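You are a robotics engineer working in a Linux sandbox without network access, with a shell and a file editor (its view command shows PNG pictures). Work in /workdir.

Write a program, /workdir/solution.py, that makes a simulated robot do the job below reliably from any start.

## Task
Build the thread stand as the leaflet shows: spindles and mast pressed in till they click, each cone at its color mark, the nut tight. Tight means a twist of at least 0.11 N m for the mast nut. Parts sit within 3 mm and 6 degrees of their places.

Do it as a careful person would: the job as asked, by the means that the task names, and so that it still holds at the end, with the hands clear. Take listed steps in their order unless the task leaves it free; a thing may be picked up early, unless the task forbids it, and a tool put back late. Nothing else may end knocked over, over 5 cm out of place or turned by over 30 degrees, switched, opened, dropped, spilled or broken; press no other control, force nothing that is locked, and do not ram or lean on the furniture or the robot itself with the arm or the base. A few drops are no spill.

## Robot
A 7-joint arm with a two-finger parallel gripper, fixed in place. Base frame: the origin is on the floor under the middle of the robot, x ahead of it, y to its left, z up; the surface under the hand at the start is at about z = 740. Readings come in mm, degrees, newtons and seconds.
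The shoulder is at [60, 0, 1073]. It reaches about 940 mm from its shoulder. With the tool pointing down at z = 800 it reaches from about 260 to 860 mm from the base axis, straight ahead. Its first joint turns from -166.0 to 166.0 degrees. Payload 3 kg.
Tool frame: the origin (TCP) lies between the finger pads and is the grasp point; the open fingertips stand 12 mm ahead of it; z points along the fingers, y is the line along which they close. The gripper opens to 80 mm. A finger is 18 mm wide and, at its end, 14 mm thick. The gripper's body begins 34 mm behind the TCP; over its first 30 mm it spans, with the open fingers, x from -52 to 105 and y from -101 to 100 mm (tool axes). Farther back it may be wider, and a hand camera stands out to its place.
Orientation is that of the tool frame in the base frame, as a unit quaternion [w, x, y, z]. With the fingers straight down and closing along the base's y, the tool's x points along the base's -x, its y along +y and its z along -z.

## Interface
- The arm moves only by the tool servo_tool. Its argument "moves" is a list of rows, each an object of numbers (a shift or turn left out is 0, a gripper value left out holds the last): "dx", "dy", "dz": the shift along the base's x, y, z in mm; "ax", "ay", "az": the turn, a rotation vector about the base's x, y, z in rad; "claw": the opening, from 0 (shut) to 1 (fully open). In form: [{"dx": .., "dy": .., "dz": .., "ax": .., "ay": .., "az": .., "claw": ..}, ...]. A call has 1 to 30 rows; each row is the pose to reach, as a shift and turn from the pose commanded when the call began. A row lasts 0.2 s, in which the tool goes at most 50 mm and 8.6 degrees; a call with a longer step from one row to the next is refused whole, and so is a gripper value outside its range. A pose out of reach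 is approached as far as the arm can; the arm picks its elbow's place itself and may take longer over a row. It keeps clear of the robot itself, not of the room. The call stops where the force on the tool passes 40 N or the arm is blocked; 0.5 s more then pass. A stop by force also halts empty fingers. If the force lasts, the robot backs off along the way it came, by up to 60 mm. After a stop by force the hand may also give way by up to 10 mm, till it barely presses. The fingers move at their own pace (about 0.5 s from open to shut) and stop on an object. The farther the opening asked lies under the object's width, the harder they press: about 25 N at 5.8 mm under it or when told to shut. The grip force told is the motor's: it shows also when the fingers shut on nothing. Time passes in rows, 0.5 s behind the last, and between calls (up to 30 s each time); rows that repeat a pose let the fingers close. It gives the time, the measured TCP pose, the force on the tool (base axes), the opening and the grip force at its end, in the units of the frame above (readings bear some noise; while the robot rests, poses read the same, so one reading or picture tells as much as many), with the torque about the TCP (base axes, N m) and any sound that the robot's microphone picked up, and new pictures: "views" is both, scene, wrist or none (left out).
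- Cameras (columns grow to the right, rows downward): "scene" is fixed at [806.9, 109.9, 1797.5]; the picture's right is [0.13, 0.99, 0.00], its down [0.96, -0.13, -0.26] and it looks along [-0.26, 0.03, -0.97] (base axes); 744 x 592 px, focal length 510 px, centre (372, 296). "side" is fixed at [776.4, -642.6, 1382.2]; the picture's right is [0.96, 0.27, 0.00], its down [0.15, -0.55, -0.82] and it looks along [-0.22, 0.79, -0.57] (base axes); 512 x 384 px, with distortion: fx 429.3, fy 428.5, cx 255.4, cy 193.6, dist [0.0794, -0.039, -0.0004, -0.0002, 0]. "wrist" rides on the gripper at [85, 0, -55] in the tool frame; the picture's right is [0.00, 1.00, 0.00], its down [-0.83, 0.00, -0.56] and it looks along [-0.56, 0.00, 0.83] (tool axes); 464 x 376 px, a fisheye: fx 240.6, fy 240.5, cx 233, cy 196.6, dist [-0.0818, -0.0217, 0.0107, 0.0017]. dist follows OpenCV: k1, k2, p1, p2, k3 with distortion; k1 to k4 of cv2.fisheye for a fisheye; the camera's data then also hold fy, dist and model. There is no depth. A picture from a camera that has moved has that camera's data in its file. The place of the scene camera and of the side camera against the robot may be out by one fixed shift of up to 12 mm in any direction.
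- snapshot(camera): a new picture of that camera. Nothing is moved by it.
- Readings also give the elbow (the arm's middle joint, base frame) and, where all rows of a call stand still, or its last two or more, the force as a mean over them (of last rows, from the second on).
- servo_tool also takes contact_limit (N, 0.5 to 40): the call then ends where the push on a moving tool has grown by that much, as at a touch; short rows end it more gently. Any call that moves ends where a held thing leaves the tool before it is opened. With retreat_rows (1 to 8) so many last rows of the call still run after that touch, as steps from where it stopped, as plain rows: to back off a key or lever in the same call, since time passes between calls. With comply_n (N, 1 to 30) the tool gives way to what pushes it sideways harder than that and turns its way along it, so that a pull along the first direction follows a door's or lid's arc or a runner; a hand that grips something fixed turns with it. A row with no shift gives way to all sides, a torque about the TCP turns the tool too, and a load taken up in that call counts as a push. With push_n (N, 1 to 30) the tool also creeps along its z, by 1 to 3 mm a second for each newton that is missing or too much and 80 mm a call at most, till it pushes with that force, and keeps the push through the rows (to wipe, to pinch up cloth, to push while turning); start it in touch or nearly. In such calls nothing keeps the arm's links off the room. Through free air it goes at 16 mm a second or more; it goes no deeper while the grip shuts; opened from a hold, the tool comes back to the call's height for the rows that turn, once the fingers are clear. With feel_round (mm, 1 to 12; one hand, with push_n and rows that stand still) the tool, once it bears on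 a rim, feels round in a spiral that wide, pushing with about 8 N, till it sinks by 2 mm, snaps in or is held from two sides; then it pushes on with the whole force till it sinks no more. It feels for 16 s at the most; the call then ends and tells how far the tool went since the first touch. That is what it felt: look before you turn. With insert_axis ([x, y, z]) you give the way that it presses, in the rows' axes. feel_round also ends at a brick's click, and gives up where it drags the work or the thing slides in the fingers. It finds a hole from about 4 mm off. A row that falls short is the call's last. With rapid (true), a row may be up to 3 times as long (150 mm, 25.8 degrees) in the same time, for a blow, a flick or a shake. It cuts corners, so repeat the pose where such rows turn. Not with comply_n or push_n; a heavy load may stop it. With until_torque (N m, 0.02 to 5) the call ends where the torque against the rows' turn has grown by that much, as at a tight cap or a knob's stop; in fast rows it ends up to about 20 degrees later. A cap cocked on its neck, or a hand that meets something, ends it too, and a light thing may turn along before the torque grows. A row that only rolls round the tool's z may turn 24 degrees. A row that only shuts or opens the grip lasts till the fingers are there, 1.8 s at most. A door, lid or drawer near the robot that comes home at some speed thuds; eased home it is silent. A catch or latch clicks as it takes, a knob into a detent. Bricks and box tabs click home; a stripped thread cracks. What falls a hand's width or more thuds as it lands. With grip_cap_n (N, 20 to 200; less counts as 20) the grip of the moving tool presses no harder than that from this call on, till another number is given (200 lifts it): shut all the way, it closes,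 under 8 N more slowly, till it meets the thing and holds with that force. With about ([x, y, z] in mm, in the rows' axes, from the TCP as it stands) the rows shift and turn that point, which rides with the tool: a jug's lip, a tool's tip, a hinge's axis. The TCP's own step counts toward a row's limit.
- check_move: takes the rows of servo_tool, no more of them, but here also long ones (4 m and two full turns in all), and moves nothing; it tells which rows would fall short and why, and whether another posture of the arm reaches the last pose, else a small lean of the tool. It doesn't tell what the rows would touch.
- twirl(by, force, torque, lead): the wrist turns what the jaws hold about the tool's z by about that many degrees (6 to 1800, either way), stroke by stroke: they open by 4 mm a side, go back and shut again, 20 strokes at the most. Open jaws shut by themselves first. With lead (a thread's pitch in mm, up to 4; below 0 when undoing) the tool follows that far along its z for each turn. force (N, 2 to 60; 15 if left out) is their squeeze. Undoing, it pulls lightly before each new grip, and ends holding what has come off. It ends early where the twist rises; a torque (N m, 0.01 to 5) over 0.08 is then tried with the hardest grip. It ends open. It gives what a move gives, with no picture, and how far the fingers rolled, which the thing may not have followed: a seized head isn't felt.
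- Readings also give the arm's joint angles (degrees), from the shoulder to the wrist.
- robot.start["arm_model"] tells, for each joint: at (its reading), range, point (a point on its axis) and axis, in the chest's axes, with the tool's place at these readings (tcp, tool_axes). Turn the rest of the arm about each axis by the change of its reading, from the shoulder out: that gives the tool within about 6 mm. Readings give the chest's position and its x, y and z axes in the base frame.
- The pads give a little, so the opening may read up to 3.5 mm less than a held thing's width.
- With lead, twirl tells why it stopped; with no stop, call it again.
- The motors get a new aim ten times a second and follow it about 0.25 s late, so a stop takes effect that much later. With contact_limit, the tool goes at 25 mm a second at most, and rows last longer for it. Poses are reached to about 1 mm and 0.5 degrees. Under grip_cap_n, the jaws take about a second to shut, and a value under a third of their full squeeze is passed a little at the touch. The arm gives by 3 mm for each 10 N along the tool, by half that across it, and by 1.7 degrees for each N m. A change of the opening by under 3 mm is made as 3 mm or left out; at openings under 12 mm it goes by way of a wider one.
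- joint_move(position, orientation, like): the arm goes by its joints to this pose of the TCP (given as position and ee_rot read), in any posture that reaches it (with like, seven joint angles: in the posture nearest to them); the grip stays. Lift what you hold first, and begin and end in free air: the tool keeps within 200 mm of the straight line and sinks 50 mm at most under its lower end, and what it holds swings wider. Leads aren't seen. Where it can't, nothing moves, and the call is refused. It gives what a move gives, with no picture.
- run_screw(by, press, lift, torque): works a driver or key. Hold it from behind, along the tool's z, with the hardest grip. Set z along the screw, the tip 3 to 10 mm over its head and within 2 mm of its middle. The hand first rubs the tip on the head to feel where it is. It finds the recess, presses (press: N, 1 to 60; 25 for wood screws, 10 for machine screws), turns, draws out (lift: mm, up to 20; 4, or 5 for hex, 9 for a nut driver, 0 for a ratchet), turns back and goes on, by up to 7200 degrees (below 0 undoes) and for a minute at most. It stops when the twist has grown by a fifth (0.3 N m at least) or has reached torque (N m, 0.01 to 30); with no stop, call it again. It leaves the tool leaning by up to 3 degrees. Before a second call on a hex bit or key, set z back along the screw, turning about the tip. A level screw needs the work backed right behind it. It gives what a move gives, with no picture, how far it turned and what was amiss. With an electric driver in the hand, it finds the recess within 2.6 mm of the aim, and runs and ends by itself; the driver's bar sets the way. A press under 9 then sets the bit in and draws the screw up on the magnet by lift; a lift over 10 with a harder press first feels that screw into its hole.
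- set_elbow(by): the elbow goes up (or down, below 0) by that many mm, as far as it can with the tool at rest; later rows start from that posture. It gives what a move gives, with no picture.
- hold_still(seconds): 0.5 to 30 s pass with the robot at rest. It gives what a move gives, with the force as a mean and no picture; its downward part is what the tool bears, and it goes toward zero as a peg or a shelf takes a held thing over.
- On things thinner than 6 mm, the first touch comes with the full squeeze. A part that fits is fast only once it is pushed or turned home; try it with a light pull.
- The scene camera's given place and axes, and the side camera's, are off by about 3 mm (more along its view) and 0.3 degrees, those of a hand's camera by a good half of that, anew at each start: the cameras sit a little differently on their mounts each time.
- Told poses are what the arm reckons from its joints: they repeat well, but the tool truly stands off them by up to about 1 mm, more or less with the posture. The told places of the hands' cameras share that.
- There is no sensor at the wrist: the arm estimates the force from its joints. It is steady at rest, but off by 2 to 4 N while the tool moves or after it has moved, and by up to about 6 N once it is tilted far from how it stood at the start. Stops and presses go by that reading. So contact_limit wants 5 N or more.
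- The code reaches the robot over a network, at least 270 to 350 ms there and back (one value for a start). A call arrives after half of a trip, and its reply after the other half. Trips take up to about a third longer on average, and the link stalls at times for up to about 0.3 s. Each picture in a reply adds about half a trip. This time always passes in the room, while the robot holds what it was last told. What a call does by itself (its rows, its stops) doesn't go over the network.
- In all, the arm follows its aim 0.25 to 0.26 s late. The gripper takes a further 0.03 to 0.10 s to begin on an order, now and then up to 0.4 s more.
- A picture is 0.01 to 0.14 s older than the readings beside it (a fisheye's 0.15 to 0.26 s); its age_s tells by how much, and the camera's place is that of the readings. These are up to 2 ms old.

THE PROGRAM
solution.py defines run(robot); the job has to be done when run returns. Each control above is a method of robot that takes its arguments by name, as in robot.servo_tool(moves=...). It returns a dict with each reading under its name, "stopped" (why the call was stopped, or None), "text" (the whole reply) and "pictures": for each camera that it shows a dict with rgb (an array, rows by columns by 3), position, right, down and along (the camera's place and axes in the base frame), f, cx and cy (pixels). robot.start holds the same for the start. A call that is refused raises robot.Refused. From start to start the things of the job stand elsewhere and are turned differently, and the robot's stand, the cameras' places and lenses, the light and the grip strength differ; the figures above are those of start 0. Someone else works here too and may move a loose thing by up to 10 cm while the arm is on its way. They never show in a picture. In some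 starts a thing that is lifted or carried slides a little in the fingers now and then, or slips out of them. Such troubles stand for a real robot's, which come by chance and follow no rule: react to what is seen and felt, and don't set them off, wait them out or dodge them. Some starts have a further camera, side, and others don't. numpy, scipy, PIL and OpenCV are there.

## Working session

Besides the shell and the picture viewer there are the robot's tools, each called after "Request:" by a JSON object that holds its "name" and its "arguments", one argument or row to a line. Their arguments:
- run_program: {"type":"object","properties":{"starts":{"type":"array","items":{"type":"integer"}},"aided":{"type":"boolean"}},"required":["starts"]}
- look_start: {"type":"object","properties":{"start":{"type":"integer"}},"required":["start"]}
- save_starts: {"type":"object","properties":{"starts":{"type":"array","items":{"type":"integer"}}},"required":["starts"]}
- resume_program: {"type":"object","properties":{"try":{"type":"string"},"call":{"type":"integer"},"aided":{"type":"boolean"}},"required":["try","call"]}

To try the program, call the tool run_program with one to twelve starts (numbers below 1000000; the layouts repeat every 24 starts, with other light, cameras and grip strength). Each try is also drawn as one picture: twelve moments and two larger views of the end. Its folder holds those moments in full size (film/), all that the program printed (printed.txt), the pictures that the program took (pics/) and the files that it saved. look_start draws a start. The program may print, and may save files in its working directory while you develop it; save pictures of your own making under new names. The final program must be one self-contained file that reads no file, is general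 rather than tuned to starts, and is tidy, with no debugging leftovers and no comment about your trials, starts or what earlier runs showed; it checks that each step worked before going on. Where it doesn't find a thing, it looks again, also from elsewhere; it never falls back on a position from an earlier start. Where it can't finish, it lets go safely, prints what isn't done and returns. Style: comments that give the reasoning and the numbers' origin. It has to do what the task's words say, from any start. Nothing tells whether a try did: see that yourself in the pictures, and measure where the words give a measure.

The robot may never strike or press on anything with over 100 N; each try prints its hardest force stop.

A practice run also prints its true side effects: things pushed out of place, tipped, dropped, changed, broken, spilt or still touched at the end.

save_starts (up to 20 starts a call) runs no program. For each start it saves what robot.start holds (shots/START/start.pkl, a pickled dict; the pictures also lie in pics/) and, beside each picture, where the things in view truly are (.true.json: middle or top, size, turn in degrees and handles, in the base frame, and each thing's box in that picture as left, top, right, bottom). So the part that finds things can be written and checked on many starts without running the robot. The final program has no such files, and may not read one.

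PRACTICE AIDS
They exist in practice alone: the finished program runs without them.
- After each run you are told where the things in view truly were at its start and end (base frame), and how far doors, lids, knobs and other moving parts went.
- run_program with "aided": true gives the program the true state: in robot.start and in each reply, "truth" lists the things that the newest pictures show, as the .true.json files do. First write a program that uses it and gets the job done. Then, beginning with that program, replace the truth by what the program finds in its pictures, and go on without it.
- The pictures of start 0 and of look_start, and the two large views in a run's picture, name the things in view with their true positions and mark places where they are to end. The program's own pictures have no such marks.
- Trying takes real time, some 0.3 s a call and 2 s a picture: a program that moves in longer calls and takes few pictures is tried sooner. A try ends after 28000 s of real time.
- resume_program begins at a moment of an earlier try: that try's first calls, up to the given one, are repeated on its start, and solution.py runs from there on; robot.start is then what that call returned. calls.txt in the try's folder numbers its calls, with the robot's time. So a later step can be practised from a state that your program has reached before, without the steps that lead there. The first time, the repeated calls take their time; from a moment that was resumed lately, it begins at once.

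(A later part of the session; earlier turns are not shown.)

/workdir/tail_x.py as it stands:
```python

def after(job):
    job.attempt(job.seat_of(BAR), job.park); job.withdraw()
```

```bash
cd /workdir; cat src/h_hands.py
```

```text
# ---------------------------------------------------------------------------- handling parts

# How far the hand can lie over before it meets a table that its fingertips are near: with the
# camera underneath (a slant above 0), and the other way.
FLATTEST = (-58.0, 33.0)


def righting_lean(kind):
    """A lean from which a part still drops back on its foot: half of that at which it tips."""
    return 0.0 if kind.rod else 0.55 * np.degrees(np.arctan2(kind.radii[0], 0.45 * kind.height))


def slant_of(part, axes):
    """The angle between the fingers and the part's axis, signed as the tilt of hand_down."""
    return float(np.degrees(np.arctan2(-part.axis @ axes[:, 0], -part.axis @ axes[:, 2])))


def grip_point(part):
    """Where a part is gripped; a fallen one far enough from its top for the whole pad."""
    kind = part.kind
    return part.point(kind.grip if part.tilt < 35 else min(kind.grip, kind.height - 6))


def makeshift_points(part):
    """Other places at which a long part can be gripped, from its middle outward."""
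    reach = length(part.lengthwise) - 12
    offsets = sorted(np.linspace(-reach, reach, 9), key=abs) if reach > 20 else []
    return [part.middle + offset * unit(part.lengthwise) for offset in offsets]


def skews(part):
    """Angles off square at which the fingers may close on a part. A lying one turns with them."""
    return (0, 20, 35, 50, 60) if 60 < part.tilt < 120 and part.kind is not PAD else (0,)


def span(width, skew):
    """The opening that fingers 19 mm wide need for a part that lies askew between them."""
    return (width + 19 * np.sin(np.radians(skew))) / np.cos(np.radians(skew))


def skewed_axes(part, skew):
    """Ways to turn the hand askew of a lying part, as (cost, axes).

    They are for the gap behind the base, so the hand may lean across that.
    """
    return [(abs(lean) / 4, turn(lean * EX) @ hand_down(bearing(part.axis) + turned))
            for turned in (skew, -skew, 180 + skew, 180 - skew)
            for lean in (0, 6, -6, 12, -12, 18, -18, 24)]


def hover_for(grasp, part, opening):
    """The pose on the way to the grasp with the fingertips 15 mm short of the part."""
    up = way_up(grasp)
    near = part.skin(8)
    near = near[np.linalg.norm(np.cross(near - grasp.origin, up), axis=1) < 45]
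    fingers = grasp.out(hand_skin(round(opening))[0])
    return grasp.shifted(up * ((near @ up).max() - (fingers @ up).min() + 15))


def squared(load, opening):
    """A part in the tool's frame once the pads have centred it and squared it to their faces."""
    if load.kind is BAR:
        across = load.pose.axes[:, 1]
        axes, pinch = turn(swing(across, EY * np.sign(across[1]))), load.middle
    else:
        axes = turn(swing(load.axis, load.axis * [1, 0, 1]))
        height = np.clip((4 * UP - load.point(0)) @ load.axis, 0, load.kind.height)
        pinch = load.point(height)
    load = load.moved(Pose(pinch * [1, 0, 1] - axes @ pinch, axes))
    if load.kind is PAD:
        load.pose = Pose(load.middle, np.column_stack([np.cross(EY, load.axis), EY, load.axis]))
        load.squash = (opening - 0.5) / PAD.width
    return load


def at_rest(part):
    """How a part comes to rest that is let go just over the floor."""
    floor = floor_under(part.middle)
    if part.kind is BAR:
        return Bar([*part.middle[:2], floor + BAR.height / 2], bearing(part.pose.axes[:, 0]))
    if not part.kind.rod and part.tilt <= righting_lean(part.kind) + 3:
        return Part.standing(part.kind, [*part.point(0)[:2], floor])
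    tilt, height = min(part.kind.rests, key=lambda rest: abs(rest[0] - 90))
    return Part(part.kind, [*part.middle[:2], floor + height], tilted(tilt, bearing(part.axis)))


def holding(load, target):
    """The hand's poses that put the held part at the target, turned every way round."""
    spins = (0, 180) if load.kind is BAR else range(0, 360, 15)
    return [target.pose @ Pose(np.zeros(3), turn(UP * spin)) @ load.pose.inverse()
            for spin in spins]


# Slants at which a part may go to its seat. The nut has to turn about the fingers' axis, and
# the hold on a pad or holder is too short to aim it from the side.
SLANTS = {NUT: (-8, 8), PAD: (-25, 25), HOLDER: (-25, 31)}
ANY_SLANT = (-100, 55)


class Blocked(Failed):
    """There is no room for the hand at a part."""

    def __init__(self, part):
        super().__init__("the hand can't get at it")
        self.part = part


class Hands:
    """Picks parts up, carries them and lets them go."""

    def __init__(self, space, eyes):
        self.space, self.eyes, self.arm = space, eyes, space.arm
        self.width = 0.0        # of the held part, where it is gripped
        self.makeshift = False  # whether the hold is only good for moving it to a better place

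    def placings(self, seat, load):
        """The hand's poses that bring a load to its seat, as (cost, pose, how far short of it).

        The hand's body meets the spindle's top before a pad or holder is down, so those
        slide the rest of the way.
        """
        low, high = SLANTS.get(seat.kind, ANY_SLANT)
        if not low < slant_of(load, np.eye(3)) < high:
            return []
        return [(short / 6 + self.space.turning_cost(pose), pose.shifted(short * UP), short)
                for pose in holding(load, seat.part)
                for short in range(0, {PAD: 46, HOLDER: 52}.get(seat.kind, 1), 3)]

    @lru_cache(maxsize=None)
    def placeable(self, seat, slant):
        """Whether a part that is held at this slant can go straight to the seat."""
        part = seat.part
        load = part.moved(Pose(part.point(part.kind.grip), hand_down(0, slant)).inverse())
        return any(self.space.ranked(self.placings(seat, load), part.kind.width + 10, seat.onto,
                                     seat.entry + 20))

    def hand_axes(self, part, seat):
        """Yields ways to turn the hand with the fingers closing across a part, as (cost, axes)."""
        if part.kind is BAR:    # rolled by about 16 degrees, the hand fits behind the bare base
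            for roll, side, heading in product((0, 6, 11, 16, 17.5, 19, 24), (1, -1), (0, 180)):
                yield roll ** 2 / 25, part.pose.axes @ turn(side * roll * EX) @ hand_down(heading)
            return
        frame = turn(swing(UP, part.axis)) if part.tilt > 3 else np.eye(3)
        if part.tilt > 170:
            frame = turn(180 * EX)
        first = bearing(part.axis) if 8 < part.tilt < 170 else 0
        if 35 < part.tilt < 145:    # the fingers come down on both sides, or rolled off a wall
            spins = [s + roll for s in (0, 180) for roll in (0, 8, -8, 20, -20, 35, -35)]
        else:
            spins = range(0, 360, 15)
        slants = range(-50, 51, 10) if part.tilt < 8 else range(-175, 181, 5)
        for slant, spin in product(slants, spins):
            axes = frame @ hand_down(first + spin, slant)
            tilt, roll = angle_between(axes[:, 2], -UP), abs(90 - angle_between(axes[:, 1], UP))
            if tilt > 60 or (part.tilt < 35 and abs(slant) > 60):
                continue
            left = abs(slant - np.clip(slant, *FLATTEST))       # its lean if it is stood down
            if seat and self.placeable(seat, slant):
                cost = abs(slant) / 5 + tilt / 30
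            elif left <= righting_lean(part.kind):
                cost = 22 + left / 4 + tilt / 15
            elif part.tilt > 145:       # it has to be laid on its side first
                cost = 40 + left / 4
            else:       # a rod can go by way of the rack if the hand can stand it up
                can_stand = ANY_SLANT[0] < slant < ANY_SLANT[1]
                cost = 40 + tilt / 10 + 6 * (part.kind.rod and not can_stand)
            if part.kind.rod and part.tilt > 35:    # a tilted finger has only its corner down
                cost += (tilt / 12) ** 2
            yield cost + roll / 4 * (part.tilt > 35), axes

    def grasps(self, part, point, seat=None, skew=0):
        """Ways to take a part at a point, as (cost, pose); those that suit the seat cost least."""
        fingers = hand_skin(round(span(part.width_at(point) + 8, skew)))[0]
        fingers, options = fingers[fingers[:, 2] > 0], []
        for cost, axes in skewed_axes(part, skew) if skew else self.hand_axes(part, seat):
            pose = Pose(point, axes)
            # The fingertips stay 2 mm over what the part rests on.
            points = pose.out(fingers)
            sunk = max(0.0, (floor_under(points) - points[:, 2]).max() + 2.0)
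            if sunk < 13.5:     # else the pads would not get down to its axis
                pose = pose.shifted(sunk * way_up(pose))
                cost += sunk / 4 * (part.kind is PAD) + self.space.turning_cost(pose)
                options.append((cost, pose))
        return options

    def choose_grasp(self, part, seat):
        """The best grasp and the opening for it: 18 mm more than the part, less where it's tight.

        A long part whose right place is out of reach is gripped anywhere, askew if need be.
        """
        right = grip_point(part)
        for skew, point in product(skews(part), [right, *makeshift_points(part)]):
            self.width, self.makeshift = part.width_at(point), point is not right or skew > 0
            options = self.grasps(part, point, None if self.makeshift else seat, skew)
            openings = [span(self.width + spare, skew) for spare in ((8,) if skew else (18, 9))]
            choices = [(option[0] - opening / 5, option[1], opening)
                       for opening in openings if opening < 80
                       for option in [self.space.best(options, opening, part)] if option]
            if choices:
                return min(choices, key=lambda choice: choice[0])[1:]
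        raise Blocked(part)

    def take(self, part, seat):
        """Looks at a part twice, goes down to it by touch, grips it and lifts it.

        The hold is chosen to suit the seat, if there is one.
        """
        arm, space, eyes = self.arm, self.space, self.eyes
        grasp = self.choose_grasp(part, seat)[0]
        part, views = eyes.look_at(part, heading_and_lean(grasp.axes)[0])
        for tries_left in (2, 1, 0):
            grasp, opening = self.choose_grasp(part, seat)
            hover = hover_for(grasp, part, opening)
            if arm.misses(hover) < 8:
                break
            space.travel(hover, opening)
            if tries_left:      # it may have been moved meanwhile
                part = eyes.look_again(part, views)
        arm.go(hover, opening=opening)
        if arm.feel(grasp, 7, 6) and length(arm.pose.origin - grasp.origin) > 3:
            arm.go(hover)
            eyes.forget(part, "the hand met something on its way down")
        if part.kind.rod and grasp.origin[2] - floor_under(grasp.origin) < 19:
            # A lying rod is so thin that the fingertips have to be all but on the floor.
            self.skim_floor()
        if not self.clamp(part.kind):
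            closed_at = arm.opening
            arm.grip(opening)
            arm.go(hover)
            if likeness([arm.look()], part, space.covers(part))[0] > ROD_SEEN and closed_at < 3:
                eyes.mirages.append(part)
            eyes.forget(part, f"the fingers closed to {closed_at:.0f} mm")
        space.loose.remove(part)
        space.load = squared(part.moved(arm.pose.inverse()), arm.opening)
        # What was lying may swing down between the pads, so it is lifted by its length. A rod
        # has to leave its hole even if it slides through the pads, or it would drag the board.
        lying = part.tilt > 35 and part.kind.height > 60
        lift = part.kind.height if lying else 45 if part.kind.rod else 25
        arm.go(arm.aim.shifted(lift * way_up(grasp)), 10)
        if lying:
            eyes.check_load()

    def skim_floor(self):
        """Lowers the fingertips onto the floor just under them and lifts them off it again."""
        self.arm.feel(self.arm.aim.shifted(-5 * UP), 5, 1)
        self.arm.follow([self.arm.aim.shifted(0.8 * UP)] * 2)

    def clamp(self, kind):
        """Closes the fingers. True if they stop on something of the part's width."""
        # Foam is pinched by 14 mm, which holds it with about 8 N. It may spring off the pads
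        # at the first touch, which ends the call early.
        for _ in range(3):
            if not self.arm.grip(PAD.width - 14 if kind is PAD else 0):
                break
        return self.holds(kind)

    def holds(self, kind):
        least = max(self.width - (17 if kind is PAD else 9), 3)
        return self.arm.squeeze > 2.5 and least < self.arm.opening < self.width + 5

    def bring(self, seat):
        """Carries the held part to hang over its seat.

        Gives the hand's pose at the seat, and how far short of that it has to let go; None
        if the part can't be put there with this hold.
        """
        arm, space = self.arm, self.space
        if self.makeshift:
            return None
        for _ in range(3):
            option = space.best(self.placings(seat, space.load), self.width + 10, seat.onto,
                                seat.entry + 20)
            if option is None:
                return None
            goal = option[1].shifted(-option[2] * UP)
            spin = seat.part.pose.inverse() @ goal @ space.load.pose
            space.travel(goal.shifted((seat.entry + 20) * UP))
            if not self.holds(seat.kind):
                raise Slipped("the fingers are empty")
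            self.eyes.follow_base(*self.eyes.check_load())
            better = seat.part.pose @ spin @ space.load.pose.inverse()
            if (length(better.origin - goal.origin) < 4
                    and length(turn_between(goal.axes, better.axes)) < 4):
                break
        arm.go(better.shifted((seat.entry + 5) * UP), 10)
        return better, option[2]

    def let_go(self):
        """Takes any push off, opens by 6 mm a side and rises clear of the part."""
        arm = self.arm
        if arm.misses(arm.aim) > 1:
            arm.follow([arm.pose] * 2)
        self.space.load = None
        arm.follow([arm.aim] * 3, self.width + 11)
        arm.go(arm.aim.shifted(45 * way_up(arm.aim)))

    def into_hole(self, goal):
        """Lowers the held rod into the hole under it by touch. True if it clicks."""
        arm, space = self.arm, self.space
        if not arm.lower(goal.shifted(-2 * UP), 7, HOLE_DEPTH - 3) and not arm.clicked:
            # The touch tells a slide from a swing, which look alike to the camera.
            early = arm.above(goal) - HOLE_DEPTH
            if early > 4:
                space.load = space.load.shifted(-early * space.load.axis)
                raise Failed("it has slid in the fingers")
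            arm.feel_round(12)
            if not arm.clicked and arm.above(goal) > HOLE_DEPTH - 3:
                raise Failed("it did not find its hole")
        return arm.clicked

    def swing_bar(self, square, angle):
        """Brings a bar that is turned about its stud by an angle back to its square pose.

        The fingers lead it with 1 mm of play a side, as a firm grip would pull on the mast.
        """
        arm, space, stud = self.arm, copy(self.space), square.middle
        bar = square.turned(angle * UP, stud)
        space.built = [bar if part is square else part for part in space.built]
        holds = [Pose([x, 0, 2], hand_down(heading)) for x in (-75, 75) for heading in (0, 180)]
        option = space.best([(space.turning_cost(bar.pose @ hold)
                              + space.turning_cost(square.pose @ hold), bar.pose @ hold)
                             for hold in holds], BAR.width + 24, bar)
        if option is None:
            raise Failed("the hand can't get at the guide bar")
        space.travel(option[1].shifted(30 * UP), BAR.width + 24)
        self.width = BAR.width + 2
        if not arm.feel(option[1], 6):
            arm.grip(self.width)
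            arm.circle(stud, -angle, 5)
        self.let_go()

    def stand_in_rack(self):
        """Puts the held rod in a free hole of the rack. False if this hold doesn't allow it."""
        space = self.space
        for mouth in RACK_HOLES[::-1]:
            seat = Seat(Part.standing(space.load.kind, mouth - HOLE_DEPTH * UP))
            brought = clearance(seat.part.skin(10), space.loose, 6) > 5 and self.bring(seat)
            if brought:
                self.into_hole(brought[0])
                self.let_go()
                space.loose.append(seat.part)
                return True
        return False

    def free_spots(self, reach, radius, avoid):
        """Level places for a part, as (cost, point on the floor).

        The part extends by the vector reach both ways from its middle, and by radius round that.
        """
        spots = np.array([[x, y, 0.0] for x in range(-490, 491, 20) for y in range(-300, -30, 20)])
        spots[:, 2] = floor_under(spots)
        body = spots[:, None] + np.outer(np.linspace(-1, 1, 5), reach) + 6 * UP
        rim = body[:, :, None] + (radius + 10) * np.array([compass(a) for a in range(0, 360, 45)])
        things = self.space.floors[2:] + self.space.covers()
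        room = np.min([thing.distance(body) for thing in things], axis=(0, 2)) - radius
        free = (np.ptp(floor_under(rim), axis=(1, 2)) == 0) & (room > 20)
        if avoid is not None:
            free &= avoid.distance(spots) > 150
        # A short way means less chance to slip. From the board, a part has farther to roll
        # before it falls off the table.
        cost = (np.linalg.norm((spots - self.arm.aim.origin)[:, :2], axis=1) / 120
                - np.minimum(room, 70) / 20 + 5 * ~inside(BOARD_AREA, spots, -30)
                + abs(np.linalg.norm((spots - self.arm.shoulder)[:, :2], axis=1) - 540) / 100)
        return [(cost[i], spots[i]) for i in np.argsort(cost) if free[i]][:60:2]

    def resting_options(self, avoid):
        """Poses of the hand that stand the held part down or lay it down, as (cost, pose).

        A part that can't be stood up with this hold is laid across the arm's reach, the way
        in which the hand can lie over farthest.
        """
        load, shoulder = self.space.load, self.arm.shoulder
        kind, skin, options = load.kind, load.skin(8), []
        slant = slant_of(load, np.eye(3))
        spots = {(heading, lying): self.free_spots(lying * kind.height / 2 * compass(heading),
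                                                   kind.width / 2, avoid)
                 for heading in range(0, 360, 15) for lying in (False, True)}
        for tilt in {*np.arange(-55, 56, 5.0), float(np.clip(slant, -58, 58))}:
            lean = abs(wrap(slant - tilt))
            if lean <= righting_lean(kind) and not kind.rod:
                cost, lying = lean / 5, False
            elif abs(lean - 92) < 38:
                cost, lying = 20 + abs(lean - 92) / 3 + abs(tilt) / 10, True
            else:
                continue
            for heading in range(0, 360, 15):
                axes = hand_down(heading, tilt)
                offset = [*(axes @ load.middle)[:2], (skin @ axes[2]).min()]
                for spot_cost, spot in spots[heading, lying]:
                    radial = abs(np.cos(np.radians(heading - bearing(spot - shoulder))))
                    options.append((cost + spot_cost + 8 * radial * lying,
                                    Pose(spot - offset, axes)))
        return options

    def parking_options(self):
        """Poses of the hand that lay the bar on the table beside the board."""
        options = []
        for x, y in product((-500, -475, 475, 500), (-190, -150, -110, -70)):
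            bar = Bar([x, y, TABLE + 4], 90)
            room = clearance(bar.skin(20), self.space.covers(), 70)
            away = length((bar.middle - self.arm.shoulder)[:2])
            options += [(-room / 10 + abs(away - 520) / 150 + self.space.turning_cost(pose), pose)
                        for pose in holding(self.space.load, bar) if room > 15]
        return options

    def set_down(self, avoid=None, well_held=True):
        """Puts the held part on a free spot, well away from a part that is to be avoided."""
        arm, space = self.arm, self.space
        if space.load.kind.rod and well_held and self.stand_in_rack():
            return
        options = self.parking_options() if space.load.kind is BAR else self.resting_options(avoid)
        # Where the fingertips stand out under the part, it drops the last few millimetres.
        option = space.best([(cost + drop / 2, pose.shifted(drop * UP))
                             for cost, pose in options for drop in (0, 2.5, 5, 8)],
                            self.width + 10)
        if option is None:
            raise Failed("there is no room to set it down")
        space.travel(option[1].shifted(18 * UP))
        arm.feel(option[1].shifted(-1 * UP), 5, 3)
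        part = space.load.moved(arm.pose)
        self.let_go()
        space.loose.append(at_rest(part))

    def could_take(self, part, without):
        """Whether the hand could get at a part if some loose ones weren't there."""
        space = copy(self.space)
        space.loose = [other for other in space.loose if other not in without]
        return any(any(space.ranked(self.grasps(part, point), part.kind.width + 9, part))
                   for point in [grip_point(part), *makeshift_points(part)[5:7]])

    def make_room(self, part):
        """Moves a neighbour that keeps the hand from a part; if there is none, pushes the part."""
        gaps = {other: clearance(other.skin(12), [part], 110) for other in self.space.loose
                if other is not part and not other.kind.rod}
        near = sorted((other for other in gaps if gaps[other] < 110), key=gaps.get)
        for count, other in enumerate(near, 1):
            if self.could_take(part, near[:count]) and self.could_take(other, []):
                self.take(other, None)
                self.set_down(avoid=part)
                return
        self.shove(part)

    def ways_out(self, part):
        """Yields shifts of a part along the floor, as (cost, shift).

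        Best is one after which it can be taken; failing that, one toward more open ground.
        """
        walls = self.space.floors[2:] + self.space.covers(part)
        spine = part.middle + np.outer(np.linspace(-1, 1, 21), part.lengthwise)
        for heading in (bearing(part.lengthwise), bearing(-part.lengthwise), *range(0, 360, 45)):
            # A rod that is pushed on its side may roll back.
            rolling = 8 * part.kind.rod * length(np.cross(part.axis, compass(heading)))
            for shift in np.outer((20, 40, 70, 110, 160), compass(heading)):
                moved = part.shifted(shift)
                swept = np.vstack(np.linspace(spine, spine + shift, 20))
                if not inside(TABLE_AREA, moved.middle, -60) or clearance(swept, walls, 1) < -2:
                    break
                if self.could_take(moved, [part]):
                    yield rolling + length(shift) / 20, shift
                    break
                yield rolling + 60 - clearance(moved.middle[None] + 50 * UP, walls, 100) / 3, shift

    def shoves(self, part):
        """Yields ways to shift a part, as (cost, the hand's first pose, shift, by its top).

        Where there is no room behind it, the fingertips can still draw it along by its top.
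        """
        skin, fingers, tops = part.skin(6), hand_skin(0)[0], {}
        for share in (0, -0.6, 0.6):
            column = part.middle + share * part.lengthwise + np.outer(np.arange(0, 150, 0.5), UP)
            tops[share] = column[(part.distance(column) > 3).argmax()]
        for cost, shift in self.ways_out(part):
            way, side = unit(shift), np.cross(UP, unit(shift))
            in_lane = skin[abs((skin - part.middle) @ side) < 20]
            rear = part.middle + way * ((in_lane - part.middle) @ way).min()
            for turned, tilt in product((0, 90, 180, 270), (0, 8, -8, 16, -16, 30, -30)):
                axes = hand_down(bearing(way) + turned, tilt)
                tips = fingers @ axes.T
                lowest = tips[tips[:, 2] < tips[:, 2].min() + 0.5].mean(axis=0)
                tips = tips[tips[:, 2] < lowest[2] + min(part.kind.width, 20)]
                effort = cost + abs(tilt) / 6 + self.space.turning_cost(Pose(rear, axes))
                for share, top in tops.items() if length(shift) < 50 else ():
                    yield effort + 8 + 5 * abs(share), Pose(top - lowest, axes), shift, True
                for aside in (0, 5, -5, 9, -9):
                    tip = way * ((tips @ way).max() + 4) + side * ((tips @ side).mean() + aside)
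                    z = floor_under(part.middle) + 2 - lowest[2]
                    yield effort + abs(aside) / 4, Pose(rear - tip, axes).at_height(z), shift, False

    def shove(self, part):
        """Shifts a part along the floor with shut fingers. It has to be looked for afterward."""
        arm, space = self.arm, self.space
        self.eyes.doubt(part)
        without = copy(space)
        without.loose = [other for other in space.loose if other is not part]
        for _, start, shift, by_top in islice(space.ranked(self.shoves(part), 0, part), 150):
            way = line(start, start.shifted(shift), 10)
            if all(without.room(pose, 0) > 0 for pose in way) and arm.reaches(way)[0].all():
                break
        else:
            self.eyes.forget(part, "the hand can't get at it")
        space.travel(start.shifted(40 * UP), 0)
        if by_top and arm.feel(start.shifted(-8 * UP), 5, 3):
            # The arm gives by 2 mm for some 6 N.
            arm.follow(line(arm.aim.shifted(-2 * UP), arm.aim.shifted(shift - 2 * UP), 4))
        elif not (by_top or arm.feel(start, 7, 6)):
            self.skim_floor()
            arm.feel(arm.aim.shifted(shift + 4 * unit(shift)), 10, 5)
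        pushed = self.eyes.renew(part, part.shifted((arm.aim.origin - start.origin) * [1, 1, 0]))
        arm.go(arm.aim.shifted(40 * UP - 4 * unit(shift)))
        arm.grip(40)
        self.eyes.forget(pushed, "it was pushed out of a tight place")
```

```bash
cd /workdir; cat src/i_job.py src/z_run.py; cat tail_inj.py; cat mkres.py; cat build.sh
```

```text
# ---------------------------------------------------------------------------- the job

def seats_for(colours):
    """The parts' seats in the leaflet's order."""
    spindles = [Part.standing(SPINDLE, hole - HOLE_DEPTH * UP) for hole in SPINDLE_HOLES]
    lower = Part.standing(LOWER_MAST, MAST_HOLE - HOLE_DEPTH * UP)
    upper = Part.standing(UPPER_MAST, lower.point(LOWER_MAST.height - HOLE_DEPTH))
    shoulder = upper.point(116)

    def on_spindles(kinds, height):
        return [Seat(Part.standing(kind, hole + height * UP), spindle)
                for kind, hole, spindle in zip(kinds, SPINDLE_HOLES, spindles)]

    return [*map(Seat, spindles[::-1]),     # the far hole first: none is carried over another
            *on_spindles([PAD] * 4, 0),
            *on_spindles([HOLDER] * 4, PAD.height + 1),
            Seat(lower),
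            *on_spindles([CONES[colour] for colour in colours], PAD.height + 1),
            Seat(upper, lower),
            Seat(Bar(shoulder + BAR.height / 2 * UP), upper),
            Seat(Part.standing(NUT, shoulder + BAR.height * UP), upper)]


def askew(seen, seat):
    """By how much the bar is turned from its seat; its ends are alike."""
    return wrap(2 * bearing(seen.pose.axes[:, 0] @ seat.part.pose.axes)) / 2


def is_home(seen, seat):
    """Down within the 3 mm that the task allows and the bar square within half of its 6 degrees.

    A picture may be out by another 0.6 mm.
    """
    return (seen.middle[2] - seat.part.middle[2] < 3.6
            and (seat.kind is not BAR or abs(askew(seen, seat)) < 3))


class Job:
    """The leaflet's steps."""

    TRIES = 20      # for one part; freeing a fallen one and standing it up takes up to six

    def __init__(self, robot):
        self.robot = robot
        self.arm = Arm(robot)
        self.space = Space(self.arm)
        self.eyes = Eyes(self.space)
        self.hands = Hands(self.space, self.eyes)
        self.seats = []
        self.lost = None        # a part that has gone missing, at its last known place
        self.has_lain = False   # whether the part in work was picked up lying
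        self.on_nut = None      # the hand's pose when it last let go of the nut

    @property
    def left(self):
        """The seats that are still empty."""
        return [seat for seat in self.seats if seat.part not in self.space.built]

    def seat_of(self, kind):
        return next(seat for seat in self.seats if seat.kind is kind)

    def run(self):
        try:
            self.prepare()
            self.build()
            print("The thread stand is built.")
        except Exception as trouble:        # whatever it is, the hand still has to let go safely
            print(f"Stopped: {trouble}.")
            names = [seat.kind.name for seat in self.left] if self.seats else ["all parts"]
            if names:
                print(f"Not fitted: {', '.join(names)}.")
        self.withdraw()

    def prepare(self):
        self.eyes.find_kit(self.robot.start["pictures"]["scene"])
        self.seats = seats_for(self.eyes.read_marks())
        self.space.stand = [seat.part for seat in self.seats]
        self.eyes.take_stock()
        # The hand fits between the leaflet and the base only while the base is bare, so the
        # bar is picked up early and waits on the table.
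        self.attempt(self.seat_of(BAR), self.park)

    def build(self):
        """Fills the seats, then looks the stand over and mends what has come undone meanwhile."""
        for _ in range(3):
            for seat in self.left:
                self.attempt(seat, self.fit)
                self.space.built.append(seat.part)
            self.square_bar()
            self.check_spindles()
            if not self.left:
                return
        raise Failed("parts keep coming off the stand")

    def check_spindles(self):
        """Empties the seats on the spindles that have lost their parts, and looks for those."""
        for cone in map(self.seat_of, CONES.values()):
            # What is under a part that is in its place can't have come off.
            for seat in [seat for seat in self.seats[::-1] if seat.onto is cone.onto]:
                if self.eyes.at_seat(seat) is not None:
                    break
                print(f"{seat.kind.name}: it has come off its spindle")
                self.space.built.remove(seat.part)
        for seat in self.left[::-1]:
            self.eyes.search(seat.kind, seat.part)
        self.hands.placeable.cache_clear()      # there is less room now than the first time

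    def attempt(self, seat, action):
        """Takes a part for the seat and runs the action with it, till that succeeds."""
        space, failures = self.space, 0
        self.has_lain, space.snags = False, []
        for count in range(self.TRIES):
            try:
                if self.lost is not None and self.find_lost(seat):
                    return
                # A hold gets two tries, but one on foam, which gives way in the fingers, only one.
                spent = failures >= (1 if seat.kind is PAD else 2)
                if space.load is not None and (spent or space.load.kind is not seat.kind):
                    failures = 0
                    self.hands.set_down(well_held=not spent)
                if space.load is None:
                    failures = 0
                    self.fetch(seat, first=count == 0)
                if space.load is not None and action(seat):
                    return
            except Hopeless:
                raise
            except Failed as trouble:
                print(f"{seat.kind.name}: {trouble}")
                failures += 1
                self.recover(trouble)
        raise Hopeless(f"the {seat.kind.name} could not be fitted")

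    def find_lost(self, seat):
        """Looks for the lost part. True if it has slid down its rod into the seat by itself."""
        lost, seen = self.lost, None
        if (lost.kind is seat.kind and not seat.kind.rod and seat.onto in self.space.built
                and length((lost.middle - seat.part.middle)[:2]) < 60):
            seen = self.eyes.at_seat(seat, from_here=False)
        if seen is None:
            self.eyes.search(lost.kind, lost)       # if it isn't found now, then when it is needed
        elif seat.kind is NUT or not is_home(seen, seat):
            self.space.loose.append(seen)
        self.lost = None
        return seen is not None and seen not in self.space.loose

    def fetch(self, seat, first):
        """Takes a part for the seat, or makes room for that.

        At the first try it is the easiest one. Later it is the one that was last set down or
        found again, as that may lie in the way.
        """
        def effort(part):
            options = self.hands.grasps(part, grip_point(part), seat)
            return next(self.space.ranked(options, part.kind.width + 12, part), [99])[0]

        if not (any(part.kind is seat.kind for part in self.space.loose)
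                or self.eyes.search(seat.kind)):
            raise Hopeless(f"no {seat.kind.name} is to be seen")
        parts = [part for part in self.space.loose if part.kind is seat.kind]
        part = min(parts, key=effort) if first else parts[-1]
        self.has_lain |= part.tilt > 35
        try:
            self.hands.take(part, seat)
        except Blocked as blocked:
            self.hands.make_room(blocked.part)

    def recover(self, trouble):
        """Gets the hand clear after a step that failed."""
        arm, space = self.arm, self.space
        space.snags.append(arm.pose)
        if isinstance(trouble, Lost):
            self.lost = trouble.part
        if isinstance(trouble, Slipped) and space.load and not self.hands.clamp(space.load.kind):
            self.lost, space.load = space.load.moved(arm.pose), None
            arm.grip(self.hands.width + 20)
        arm.follow(line(arm.aim, arm.pose.shifted(40 * UP), 10))

    def park(self, _):
        self.hands.set_down()
        return True

    def fit(self, seat):
        """Puts the held part in its seat. False if it had to be set down for a better hold."""
        brought = self.hands.bring(seat)
        if brought is None:
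            self.hands.set_down()
            return False
        goal, short = brought
        if seat.kind.rod:
            self.press_in(seat, goal)
        elif seat.kind is NUT:
            self.screw_on(seat, goal)
        else:
            self.slip_on(seat, goal.shifted(short * UP))
        return True

    def press_in(self, seat, goal):
        """Presses a spindle or mast into its hole till it clicks."""
        arm, space = self.arm, self.space
        from_side = abs(slant_of(space.load, np.eye(3))) > 60
        clicked = self.hands.into_hole(goal)
        # The catch takes up to 25 N, for which the arm gives by 8 mm. Held from the side, a rod
        # slides through the fingertips at 20 N, so then it is only stood on the catch.
        for limit in (7,) if from_side else (28, 34):
            if not clicked:
                arm.feel(arm.aim.shifted(-(max(arm.above(goal), 0) + 11) * UP), limit, 3)
                clicked = arm.clicked
        if not clicked and from_side and arm.above(goal) < -8:
            raise Failed("it has passed beside its hole")
        if (not (clicked or from_side) and arm.above(goal) < 3
                and self.has_lain and seat.kind is not LOWER_MAST):
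            # Its ends look much alike, but only the foot takes the catch.
            space.load = flipped(space.load)
            raise Failed("it went all the way in without a click, so it is upside down")
        self.hands.let_go()
        if not clicked:
            raise Lost("it has not clicked yet and needs a new hold from above", seat.part)

    def slip_on(self, seat, goal):
        """Threads a pad, holder, cone or the bar on its rod and sees that it is down."""
        arm = self.arm
        # The rod has to widen the hole of a pinched pad, which would only tip if it felt round.
        down = arm.lower(goal, 9 if seat.kind is PAD else 6, 4, 5)
        if not down and seat.kind is not PAD:
            arm.feel_round(8)
            down = arm.lower(arm.aim.at_height(goal.origin[2]), 9, 5)
        if not down:
            raise Failed("it did not go on")
        self.hands.let_go()
        seen = self.eyes.at_seat(seat)
        if seen is None:
            raise Lost("it is not on its rod", seat.part)
        if not is_home(seen, seat):
            self.space.loose.append(seen)
            raise Failed("it does not sit right")

    def screw_on(self, seat, goal):
        """Sets the nut on the stud, whose thread begins 2.5 mm down, and tightens it."""
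        if not self.arm.lower(goal, 6, seat.entry - 1.5, 3):
            self.arm.feel_round(6)
        self.tighten(seat)

    def tighten(self, seat):
        """Turns the nut between the fingers till it holds the torque, and sees that it is down."""
        for again in range(3):
            if again:       # its thread may have taken, so it is not lifted off
                self.return_to_nut()
            tight, self.on_nut = self.run_down(seat), self.arm.aim
            self.hands.let_go()
            seen = self.eyes.at_seat(seat)
            if seen is None:
                raise Lost("the nut is not on the stud", seat.part)
            if tight and is_home(seen, seat):
                return
        raise Hopeless("the nut does not get tight")

    def run_down(self, seat):
        """Turns the nut, which takes six turns of 1 mm pitch. True once it holds the torque."""
        arm, start, lowest = self.arm, self.arm.aim, seat.part.point(NUT.grip)[2]
        for turns in range(0, 10, 2):
            if turns:       # twirl drifts by a millimetre, and the bar is just under the fingertips
                plumb = Pose(start.origin, hand_down(heading_and_lean(arm.aim.axes)[0]))
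                arm.go(plumb.at_height(max(start.origin[2] - turns, lowest)))
            # A stroke is half a turn. If the last joint hasn't that much left, twirl may swing
            # the elbow instead and lose its height, so the open hand is wound back first.
            back = arm.angles[6] - (np.degrees(arm.joints.high[6]) - 225)
            if back > 35:
                arm.grip(NUT.width + 12)
                arm.circle(arm.aim.origin, back, Arm.FAST)
            # 0.15 N m leaves a margin over the 0.11 asked for.
            reply = arm.note(self.robot.twirl(by=720, force=15, torque=0.15, lead=1.0))
            arm.aim = arm.pose
            if "rose to the torque" in reply["text"]:
                return True
        return False

    def return_to_nut(self):
        self.hands.width = NUT.width
        self.space.travel(self.on_nut.shifted(30 * UP), NUT.width + 12)
        self.arm.feel(self.on_nut, 6)

    def square_bar(self):
        """Sees that the bar is square to the base; if not, eases the nut and turns it back."""
        arm, bar, nut = self.arm, self.seat_of(BAR), self.seat_of(NUT)
        for tries_left in (2, 1, 0):
            seen = self.eyes.at_seat(bar)
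            if seen is not None and is_home(seen, bar):
                return
            if seen is None or not tries_left:
                raise Failed("the guide bar is not square to the base")
            print(f"guide bar: it has turned by {askew(seen, bar):.0f} degrees")
            self.return_to_nut()
            self.hands.clamp(NUT)
            arm.circle(arm.aim.origin, 70)
            self.hands.let_go()
            seen = self.eyes.at_seat(bar) or seen       # the nut may have taken it along
            self.hands.swing_bar(bar.part, askew(seen, bar))
            self.return_to_nut()
            self.tighten(nut)

    def withdraw(self):
        """Sets down what is still held and takes the hand up and away from the stand."""
        arm, space = self.arm, self.space
        if space.load is not None:
            with suppress(Failed):
                self.hands.set_down()
        try:
            if space.load is not None:      # no spot was found: onto whatever is under it
                arm.feel(arm.aim.at_height(TABLE), 6)
                self.hands.let_go()
            if not (arm.wound_up and space.unwind()):
                space.travel(space.resting_pose())
        except Failed as trouble:
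            print(f"The hand could not withdraw: {trouble}.")


def run(robot):
    Job(robot).run()

# ---- practice only: lets a carried part fall at a random row
import random as _rnd
_follow = Arm.follow
_INJ = dict(todo=0)
def _follow2(self, path, opening=None, **options):
    sp = _R.job.space
    if _INJ['todo'] and sp.load is not None and len(path) >= 9 and not options and opening is None and length((path[-1].origin - self.aim.origin)[:2]) > 40:
        _INJ['todo'] -= 1
        k = _INJ['rnd'].randint(1, min(len(path), 30) - 3); part = path[:k + 2]; rows = self.rows(part)
        rows[k]['claw'] = min(1.0, (_R.job.hands.width + 7) / 80)
        self.note(self.robot.servo_tool(moves=rows)); self.aim = part[-1]
        h = sp.load.moved(path[k - 1]); _log('DROP', h.kind.name, 'row', k, 'of', len(path), 'foot', h.point(0), 'way', path[k].origin - path[k - 1].origin)
        return 'the held thing left the tool'
    return _follow(self, path, opening, **options)
Arm.follow = _follow2
def _plan(job, plan):
    sp = job.space; seats = list(job.left); job.TRIES = 7
    for i, drops in plan:
        seat = seats[i]
        if seat.onto is not None and seat.onto not in sp.built: continue
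        _INJ['todo'] = drops; t = _R.t; job.lost = None
        try:
            job.attempt(seat, job.fit); sp.built.append(seat.part); res = 'ok'
        except (Failed, job.robot.Refused) as e:
            res = 'FAIL'; _log('GAVE UP', e)
            if sp.load is not None:
                try: job.hands.set_down()
                except Failed: job.hands.let_go()
            bad = [p for p in sp.loose if p.kind is seat.kind and p.tilt > 35]
            sp.loose = [p for p in sp.loose if p not in bad]; sp.built += bad
        if drops or res != 'ok': _OUT.append(f'{seat.kind.name.split()[-1]}{i}:{res}/{_R.t - t:.0f}')
_OUT = []
def run(robot):
    robot = _Rec(robot); robot.job = job = Job(robot)
    import builtins; pr = builtins.print; globals()['print'] = _log
    seed = int(abs(robot.start['position'][0]) * 10 + robot.start['pictures']['scene']['rgb'].sum()) % 100003
    _INJ['rnd'] = _rnd.Random(seed)
    try:
        job.prepare(); _plan(job, _PLANS[seed % len(_PLANS)]); job.withdraw()
    except Exception:
        _log(_tb.format_exc()); pr(_tb.format_exc()[-300:])
    pr(' '.join(_OUT), 'time', round(robot.t), 'real', round(_tm.time() - robot.t0))
_PLANS = [[(0, 1), (1, 1), (2, 1), (3, 1), (12, 1), (17, 1), (18, 1)],
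          [(0, 0), (1, 0), (7, 1), (6, 1), (11, 1), (10, 1), (16, 1), (15, 1)]]
"""mkres.py run call [nleft] -> tail_res.py: the state after that call, for resume_program (append own tail defining after(job))."""
import sys,pickle,base64
from rd import *
run,call=sys.argv[1],int(sys.argv[2]); L=read(run)
st={k:v for k,v in L[0][2].items() if k in('arm_model','chest position','chest axes')}
off=0
if L[0][0]=='start' and 'offset' in L[0][1]: off=L[0][1]['offset']
S=[k for n,k,r in L if n=='state' and k['n']==call]
if S: S=S[0]
else:
    S=dict([k for n,k,r in L if n=='tag' and k['n']<=call][-1],nleft=int(sys.argv[3]),load=None,last_place=None,aim=None,old=True)
def plain(x):
    if isinstance(x,np.ndarray): return x.tolist()
    if isinstance(x,dict): return {k:plain(v) for k,v in x.items()}
    if isinstance(x,(list,tuple)): return [plain(v) for v in x]
    if isinstance(x,np.generic): return x.item()
    return x
open('tail_res.py','w').write(f'''
_S, _ST, _CALL = {plain(S)!r}, {plain(st)!r}, {call}
_K = {{k.name: k for k in (SPINDLE, LOWER_MAST, UPPER_MAST, PAD, HOLDER, NUT, BAR, *CONES.values())}}
def _thing(t):
    p = Bar(t[1]) if t[0] == 'guide bar' else Part(_K[t[0]], t[1]); p.pose = Pose(t[1], t[2]); return p
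def after(job):
    job.prepare = lambda: None; job.run()
def run(robot):
    robot.start = dict(_ST, **robot.start)
    robot = _Rec(robot); robot.n = _CALL; job = Job(robot); a = job.arm
    a.set_frame(Pose(*_S['kit'])); a.mount, a.white = np.array(_S['mount']), np.array(_S['white'])
    if _S['aim']: a.aim = Pose(*_S['aim'])
    steps = seats_for(('yellow', 'green', 'red', 'blue')); done = len(steps) - _S['nleft']
    job.space.stand = [s.part for s in steps]
    job.seats, job.space.built = steps, [s.part for s in steps[:done]]
    if _S.get('old'): _S['things'] = [t for t in _S['things'] if not inside(BASE_AREA, np.array(t[1]))]
    job.space.loose = [_thing(t) for t in _S['things']]; job.space.load = _S['load'] and _thing(_S['load']); job.hands.width = _S.get('width', 0)
    job.lost = _S.get('lost') and _thing(_S['lost'])
    if job.space.load: job.space.load.squash = _S.get('squash') or 1.0
    robot.job = job
    try: after(job)
    except Exception:
        _log(_tb.format_exc()); print(_tb.format_exc()[-700:])
    print('calls', robot.n, 'time', round(robot.t), 'real', round(_tm.time() - robot.t0))
''')
#!/bin/bash
# build.sh final | build.sh dev [tail.py]
cd /workdir
if [ "$1" = final ]; then cat src/*.py > solution.py; else cat src/*.py dev_wrap.py $2 > solution.py; fi
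python3 -c "import ast;ast.parse(open('/workdir/solution.py').read())" && wc -l solution.py
python3 -m pyflakes solution.py 2>/dev/null
```

```bash
cd /workdir; python3 mkres.py 038_start165 490; echo "" > tail_x.py; ./build.sh dev "tail_res.py tail_x.py"; cat src/g_eyes.py
```

```text
2939 solution.py


# ---------------------------------------------------------------------------- finding things

class Lost(Failed):
    """A part is not where it was thought to be."""

    def __init__(self, why, part):
        super().__init__(why)
        self.part = part


def around(part, reach):
    """The area of the table within reach of a part."""
    low, high = (np.repeat(Eyes.WHOLE_TABLE[i::2], 2) for i in (0, 1))
    return np.clip(np.repeat(part.middle[:2], 2) + reach * np.array([-1, 1, -1, 1]), low, high)


class Eyes:
    """Finds the kit and its parts, and keeps the picture of the table up to date."""

    # Points that the hand camera looks at to cover the board and the table round it.
    SURVEY = ((330, -40), (330, -220), (110, -260), (-110, -260), (-330, -230), (-330, -10))
    GROUND = (-540, 540, -365, 130)
    # A part that fell may also be behind the base, or have rolled far.
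    GAP = ((-110, -20), (110, -20))
    RIM = ((-480, -200), (-400, 170), (400, 170), (480, -200))
    WHOLE_TABLE = (-555, 555, -365, 330)
    # Ways to look at a seat from the front: distance, heading and slant.
    FRONT = ((170, 90, 45), (170, 45, 35))

    def __init__(self, space):
        self.space, self.arm = space, space.arm
        self.earlier = []       # pictures from before anything was moved
        self.mirages = []       # what looked like a part, but wasn't one to the fingers
        self.doubted = []       # parts that seemed to be where the hand can't get at them

    def find_kit(self, scene):
        """Sets the kit's frame: roughly from the scene camera, then from the base's holes."""
        arm = self.arm
        for aside in (50, -100, None):
            kit, quality = kit_in_scene(View(scene))
            if quality > 0.4:
                arm.set_frame(kit)
                if self.calibrate_on_base():
                    return
            if aside is not None:
                # The arm may have hidden the board: swing it away, high up, and look again.
                side = bearing(arm.aim.origin - arm.shoulder) + aside
                arm.go(arm.aim.at_height(1120), Arm.FAST)
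                goal = Pose(arm.shoulder + 420 * compass(side), hand_down(side)).at_height(1120)
                arm.move(arc(arm.aim, goal, arm.shoulder, Arm.FAST))
                scene = arm.look("scene").picture
        raise Failed("the stand's base is not to be seen")

    def calibrate_on_base(self):
        """Looks at the base's five holes from several sides. False if they aren't there."""
        arm, sightings = self.arm, []
        middle = BASE_HOLES.mean(axis=0)
        for distance, heading, slant in ((270, 90, 15), (190, 160, 20), (170, 90, 35),
                                         (170, 90, 5), (190, 20, 20), (200, -60, 15)):
            view = self.space.view_of(middle, distance, heading, slant)
            found = dark_holes(view, (-190, 190, -190, -30), BASE, 8.5)
            pairs = match_holes(found, BASE_HOLES, 5.0)
            if len(pairs) >= (4 if sightings else 5):
                sightings.append((view.picture, [i for i, _ in pairs],
                                  view.project(np.array([point for _, point in pairs]))))
                kit, arm.mount, error = calibrate(sightings, arm.kit)
                arm.set_frame(kit)
            elif not sightings and distance < 200:
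                return False
        return len(sightings) >= 3 and error < 1.0

    def read_marks(self):
        """The colours of the marks on the base's front, in the order of the spindle holes."""
        top = np.array([[x, y, BASE] for x in range(-130, 131, 20) for y in (-145, -105)], float)
        patch = np.array([[x, 0, z] for x in (-6, -3, 0, 3, 6) for z in (-12.5, -11, -9.5)])
        for heading, slant in ((90, 45), (70, 55), (110, 35)):
            view = self.space.view_of(np.array([0, BASE_AREA[2], 760.0]), 200, heading, slant)
            # The base's top is white, which gives the camera's colour cast.
            view.white = self.arm.white = np.median(view.colours(view.project(top)), axis=0)
            share = {(colour, i): view.has_colour(colour, patch + [x, BASE_AREA[2], BASE]).mean()
                     for colour in CONES for i, x in enumerate(SPINDLE_HOLES[:, 0])}
            order = max(permutations(CONES),
                        key=lambda way: sum(share[colour, i] for i, colour in enumerate(way)))
            if sum(share[colour, i] > 0.4 for i, colour in enumerate(order)) >= 3:
                return order
        raise Failed("the colour marks can't be read")

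    def find_rods(self):
        """Looks along the rack for the spindles and masts. Gives the views."""
        views = [self.space.view_of(np.array([x, -10, 820.0]), 170, heading, 30)
                 for x, heading in ((-345, 90), (-225, 70))]
        for mouth in RACK_HOLES:
            rod, score = max((rod_in_hole(views, kind, mouth, self.space.fixed)
                              for kind in (SPINDLE, LOWER_MAST, UPPER_MAST)), key=lambda t: t[1])
            if score > ROD_SEEN:
                self.space.loose.append(rod)
        return views

    def take_stock(self):
        """Finds the loose parts. The pictures are kept, to tell later what is new in a place."""
        views = self.find_rods()
        behind_base = self.space.view_of(np.array([0, 0, 769.0]), 170, 90, 15)
        self.space.loose += self.new_parts([behind_base], (-200, 200, -100, 40), BAR)
        views += self.survey(self.SURVEY, 90)
        for kind, count in {**dict.fromkeys(CONES.values(), 1), PAD: 4, NUT: 1, HOLDER: 4}.items():
            self.space.loose += self.new_parts(views, self.GROUND, kind, count)
        self.earlier += [behind_base, *views]

    def survey(self, places, heading):
        views = []
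        for x, y in places:
            with suppress(NoView):      # a far corner may be out of reach
                views.append(self.space.view_of(np.array([x, y, 760.0]), 260, heading, 12))
        return views

    def new_parts(self, views, area, kind, count=1, mistaken=()):
        """Up to so many parts of a kind that the views show and that aren't known yet."""
        known = self.space.floors[2:] + self.space.covers()
        if kind is BAR:
            return find_bar(views, area, known)
        known += [*self.mirages, *mistaken]
        if not kind.rod:
            return find_round_parts(views, kind, area, known, count)
        # A rod that slips over a hole drops back into it.
        sockets = [part.point(part.kind.height) for part in self.space.built
                   if part.kind is LOWER_MAST]
        tried = [rod_in_hole(views, kind, mouth, known)
                 for mouth in (*RACK_HOLES, *BASE_HOLES, *sockets)
                 if clearance(mouth[None] + 10 * UP, known, 3) > 2]
        rod, score = max(tried, key=lambda pair: pair[1])
        if score > ROD_SEEN:
            return [rod]
        return find_fallen_rod(views, kind, area, known, self.earlier)

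    def review(self, views, area):
        """Finds the loose parts again that a falling one has knocked aside."""
        space = self.space
        for part in [p for p in space.loose if inside(area, p.middle) and not p.kind.rod]:
            near, covers = nearest_views(views, part.middle), space.covers(part)
            if near and slide(near, part, 4, covers)[1] < ROD_SEEN:
                found = ([] if part.kind is BAR else
                         find_round_parts(views, part.kind, around(part, 90), covers, 1))
                # Unless it is plainly seen somewhere else, it may only be hidden.
                for seen in found:
                    if likeness(nearest_views(views, seen.middle), seen, covers)[0] > SURE:
                        self.renew(part, seen)

    def sweeps(self, lost):
        """Yields pictures and their area: round a lost part's last place, then the whole table."""
        if lost is not None:
            space, views, place = self.space, [], np.r_[lost.middle[:2], 765]
            ways = [(place, 220, *way) for way in ((90, 5), (45, 28), (135, 28))]
            if lost.kind is UPPER_MAST:     # in the lower mast it would stand as high as the hand
                mast = next(part for part in space.stand if part.kind is UPPER_MAST)
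                space = space.including(mast)
                ways += [(mast.middle, *way) for way in self.FRONT]
            for way in ways:
                with suppress(NoView):
                    views.append(space.view_of(*way))
            yield views, around(lost, 190)
        yield self.survey(self.SURVEY + self.GAP, 90), self.WHOLE_TABLE
        yield self.survey(self.SURVEY + self.GAP + self.RIM, 30), self.WHOLE_TABLE

    def search(self, kind, lost=None):
        """Looks for one more part of a kind to add to the loose ones. False if there is none."""
        for views, area in self.sweeps(lost):
            self.follow_board(views)
            mistaken = []
            while views and len(mistaken) < 4:
                found = self.new_parts(views, area, kind, 1, mistaken)
                if not found:
                    break
                if self.is_real(found[0]):
                    self.review(views, area)
                    return True
                mistaken += found
        return False

    def follow_board(self, views):
        """Moves the kit's frame along with the board if that has been dragged."""
        space = self.space
        motion = dragged(views, Board(Board.PLACE), space.covers())
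        if motion is not None:
            self.arm.set_frame(self.arm.kit @ motion)
            off_board = [part for part in space.loose if not inside(BOARD_AREA, part.middle)]
            hands = [block for view in views for block in view.hand]
            for thing in [space.leaflet, *off_board, *views, *hands]:
                thing.pose = motion.inverse() @ thing.pose
            space.move_stand(Base(Base.PLACE).pose @ space.base.pose.inverse())

    def follow_base(self, view, part):
        """Moves the seats along with the base, which feeling for a hole can drag.

        The part is the one in work, which hides some of it.
        """
        motion = dragged([view], self.space.base, [*self.space.covers(), part])
        if motion is not None:
            self.space.move_stand(motion)

    def is_real(self, part):
        """Takes a close look at what seems to be a part, and keeps it if it is one."""
        self.space.loose.append(part)
        try:
            part, views = self.look_at(part, 90)
            if is_double(part, views, self.space.covers(part)):
                self.forget(part)
        except (Lost, NoView):
            self.space.loose = [other for other in self.space.loose if other is not part]
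            return False
        if part.kind.rod and part.tilt > 35:
            self.renew(part, right_way_round(views, part, self.space.covers(part)))
        return True

    def forget(self, part, why="it isn't where it was last seen"):
        self.space.loose.remove(part)
        raise Lost(why, part)

    def doubt(self, part):
        """Notes a part that the hand can't get at. If nothing moves it, it is taken for none."""
        if sum(length(part.middle - other.middle) < 12 for other in self.doubted) >= 2:
            self.mirages.append(part)
        self.doubted.append(part)

    def renew(self, part, seen):
        self.space.loose[self.space.loose.index(part)] = seen
        return seen

    def look_at(self, part, heading):
        """Looks down on a part from close by. Gives the part as it is now, and the views."""
        kind, lying = part.kind, part.tilt > 35
        if kind.rod and lying:      # from both sides, which gives its height and shows its ends
            ways = [(120, bearing(part.axis) + side, 22) for side in (90, -90)]
        else:       # what is tall shows only its top from straight above
            slant = 5 if lying or kind.height < 60 else 20 if kind.rod else 30
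            ways = [(170 if kind is BAR else 130, heading, slant)]
        target = part.middle if lying else part.point(kind.grip)
        views = [self.space.view_of(target, *way) for way in ways]
        seen, score = follow_up(views, part, self.space.covers(part))
        if kind.rod and lying:      # its outline is faint, but it has to stand out from the floor
            there = score > 0.8 * ROD_SEEN and colour_share(views, seen) > 0.55
        else:
            there = score > (ROD_SEEN if kind.rod else SEEN)
        if not there:
            self.forget(part)
        return self.renew(part, seen), views

    def look_again(self, part, views):
        """Checks from where the hand is that the part is still there, and fits it to all views."""
        view, covers = self.arm.look(), self.space.covers(part)
        # The first picture has told its direction better than its distance.
        sight = unit(part.middle - views[0].pose.origin)
        seen = slide([*views, view], part, 9, covers, (sight,))[0]
        if slide([view], seen, 5, covers)[1] < ROD_SEEN * (0.7 if part.kind.rod else 1):
            self.forget(part)
        return self.renew(part, settle([*views, view], seen, covers)[0])

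    def check_load(self):
        """Measures how the held part sits in the fingers. Gives the view, and the part in it."""
        view = self.arm.look()
        seen = hold_in(view, self.space.load.moved(view.tool), self.space.covers())
        self.space.load = seen.moved(view.tool.inverse())
        return view, seen

    def at_seat(self, seat, from_here=True):
        """The part as it is seen on its rod, whether down or stuck, or None.

        If a look from where the hand is doesn't show it down, two from the front follow.
        """
        covers, seen, space = self.space.covers(seat.part), None, self.space.including(seat.part)
        for way in (None,) * from_here + self.FRONT:
            view = self.arm.look() if way is None else space.view_of(seat.part.middle, *way)
            self.follow_base(view, seat.part)
            if seat.kind is BAR and way is not None:        # it may have turned about the stud
                bars = (Bar(seat.part.middle, heading) for heading in np.arange(-90, 90, 1.5))
                turned = max(bars, key=lambda bar: likeness([view], bar, covers)[0])
                turned, score = settle([view], turned, covers)
                if score > SEEN:
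                    return turned
            down, score = slide([view], seat.part, 4, covers, ways=(UP,))
            stuck, stuck_score = slide([view], seat.part.shifted(seat.entry / 2 * UP),
                                       seat.entry / 2 + 2, covers, ways=(UP,))
            if stuck_score > max(SEEN, score + 0.1):
                seen = stuck
            elif score > ROD_SEEN and colour_share([view], down) > 0.3:
                return down
        return seen
```

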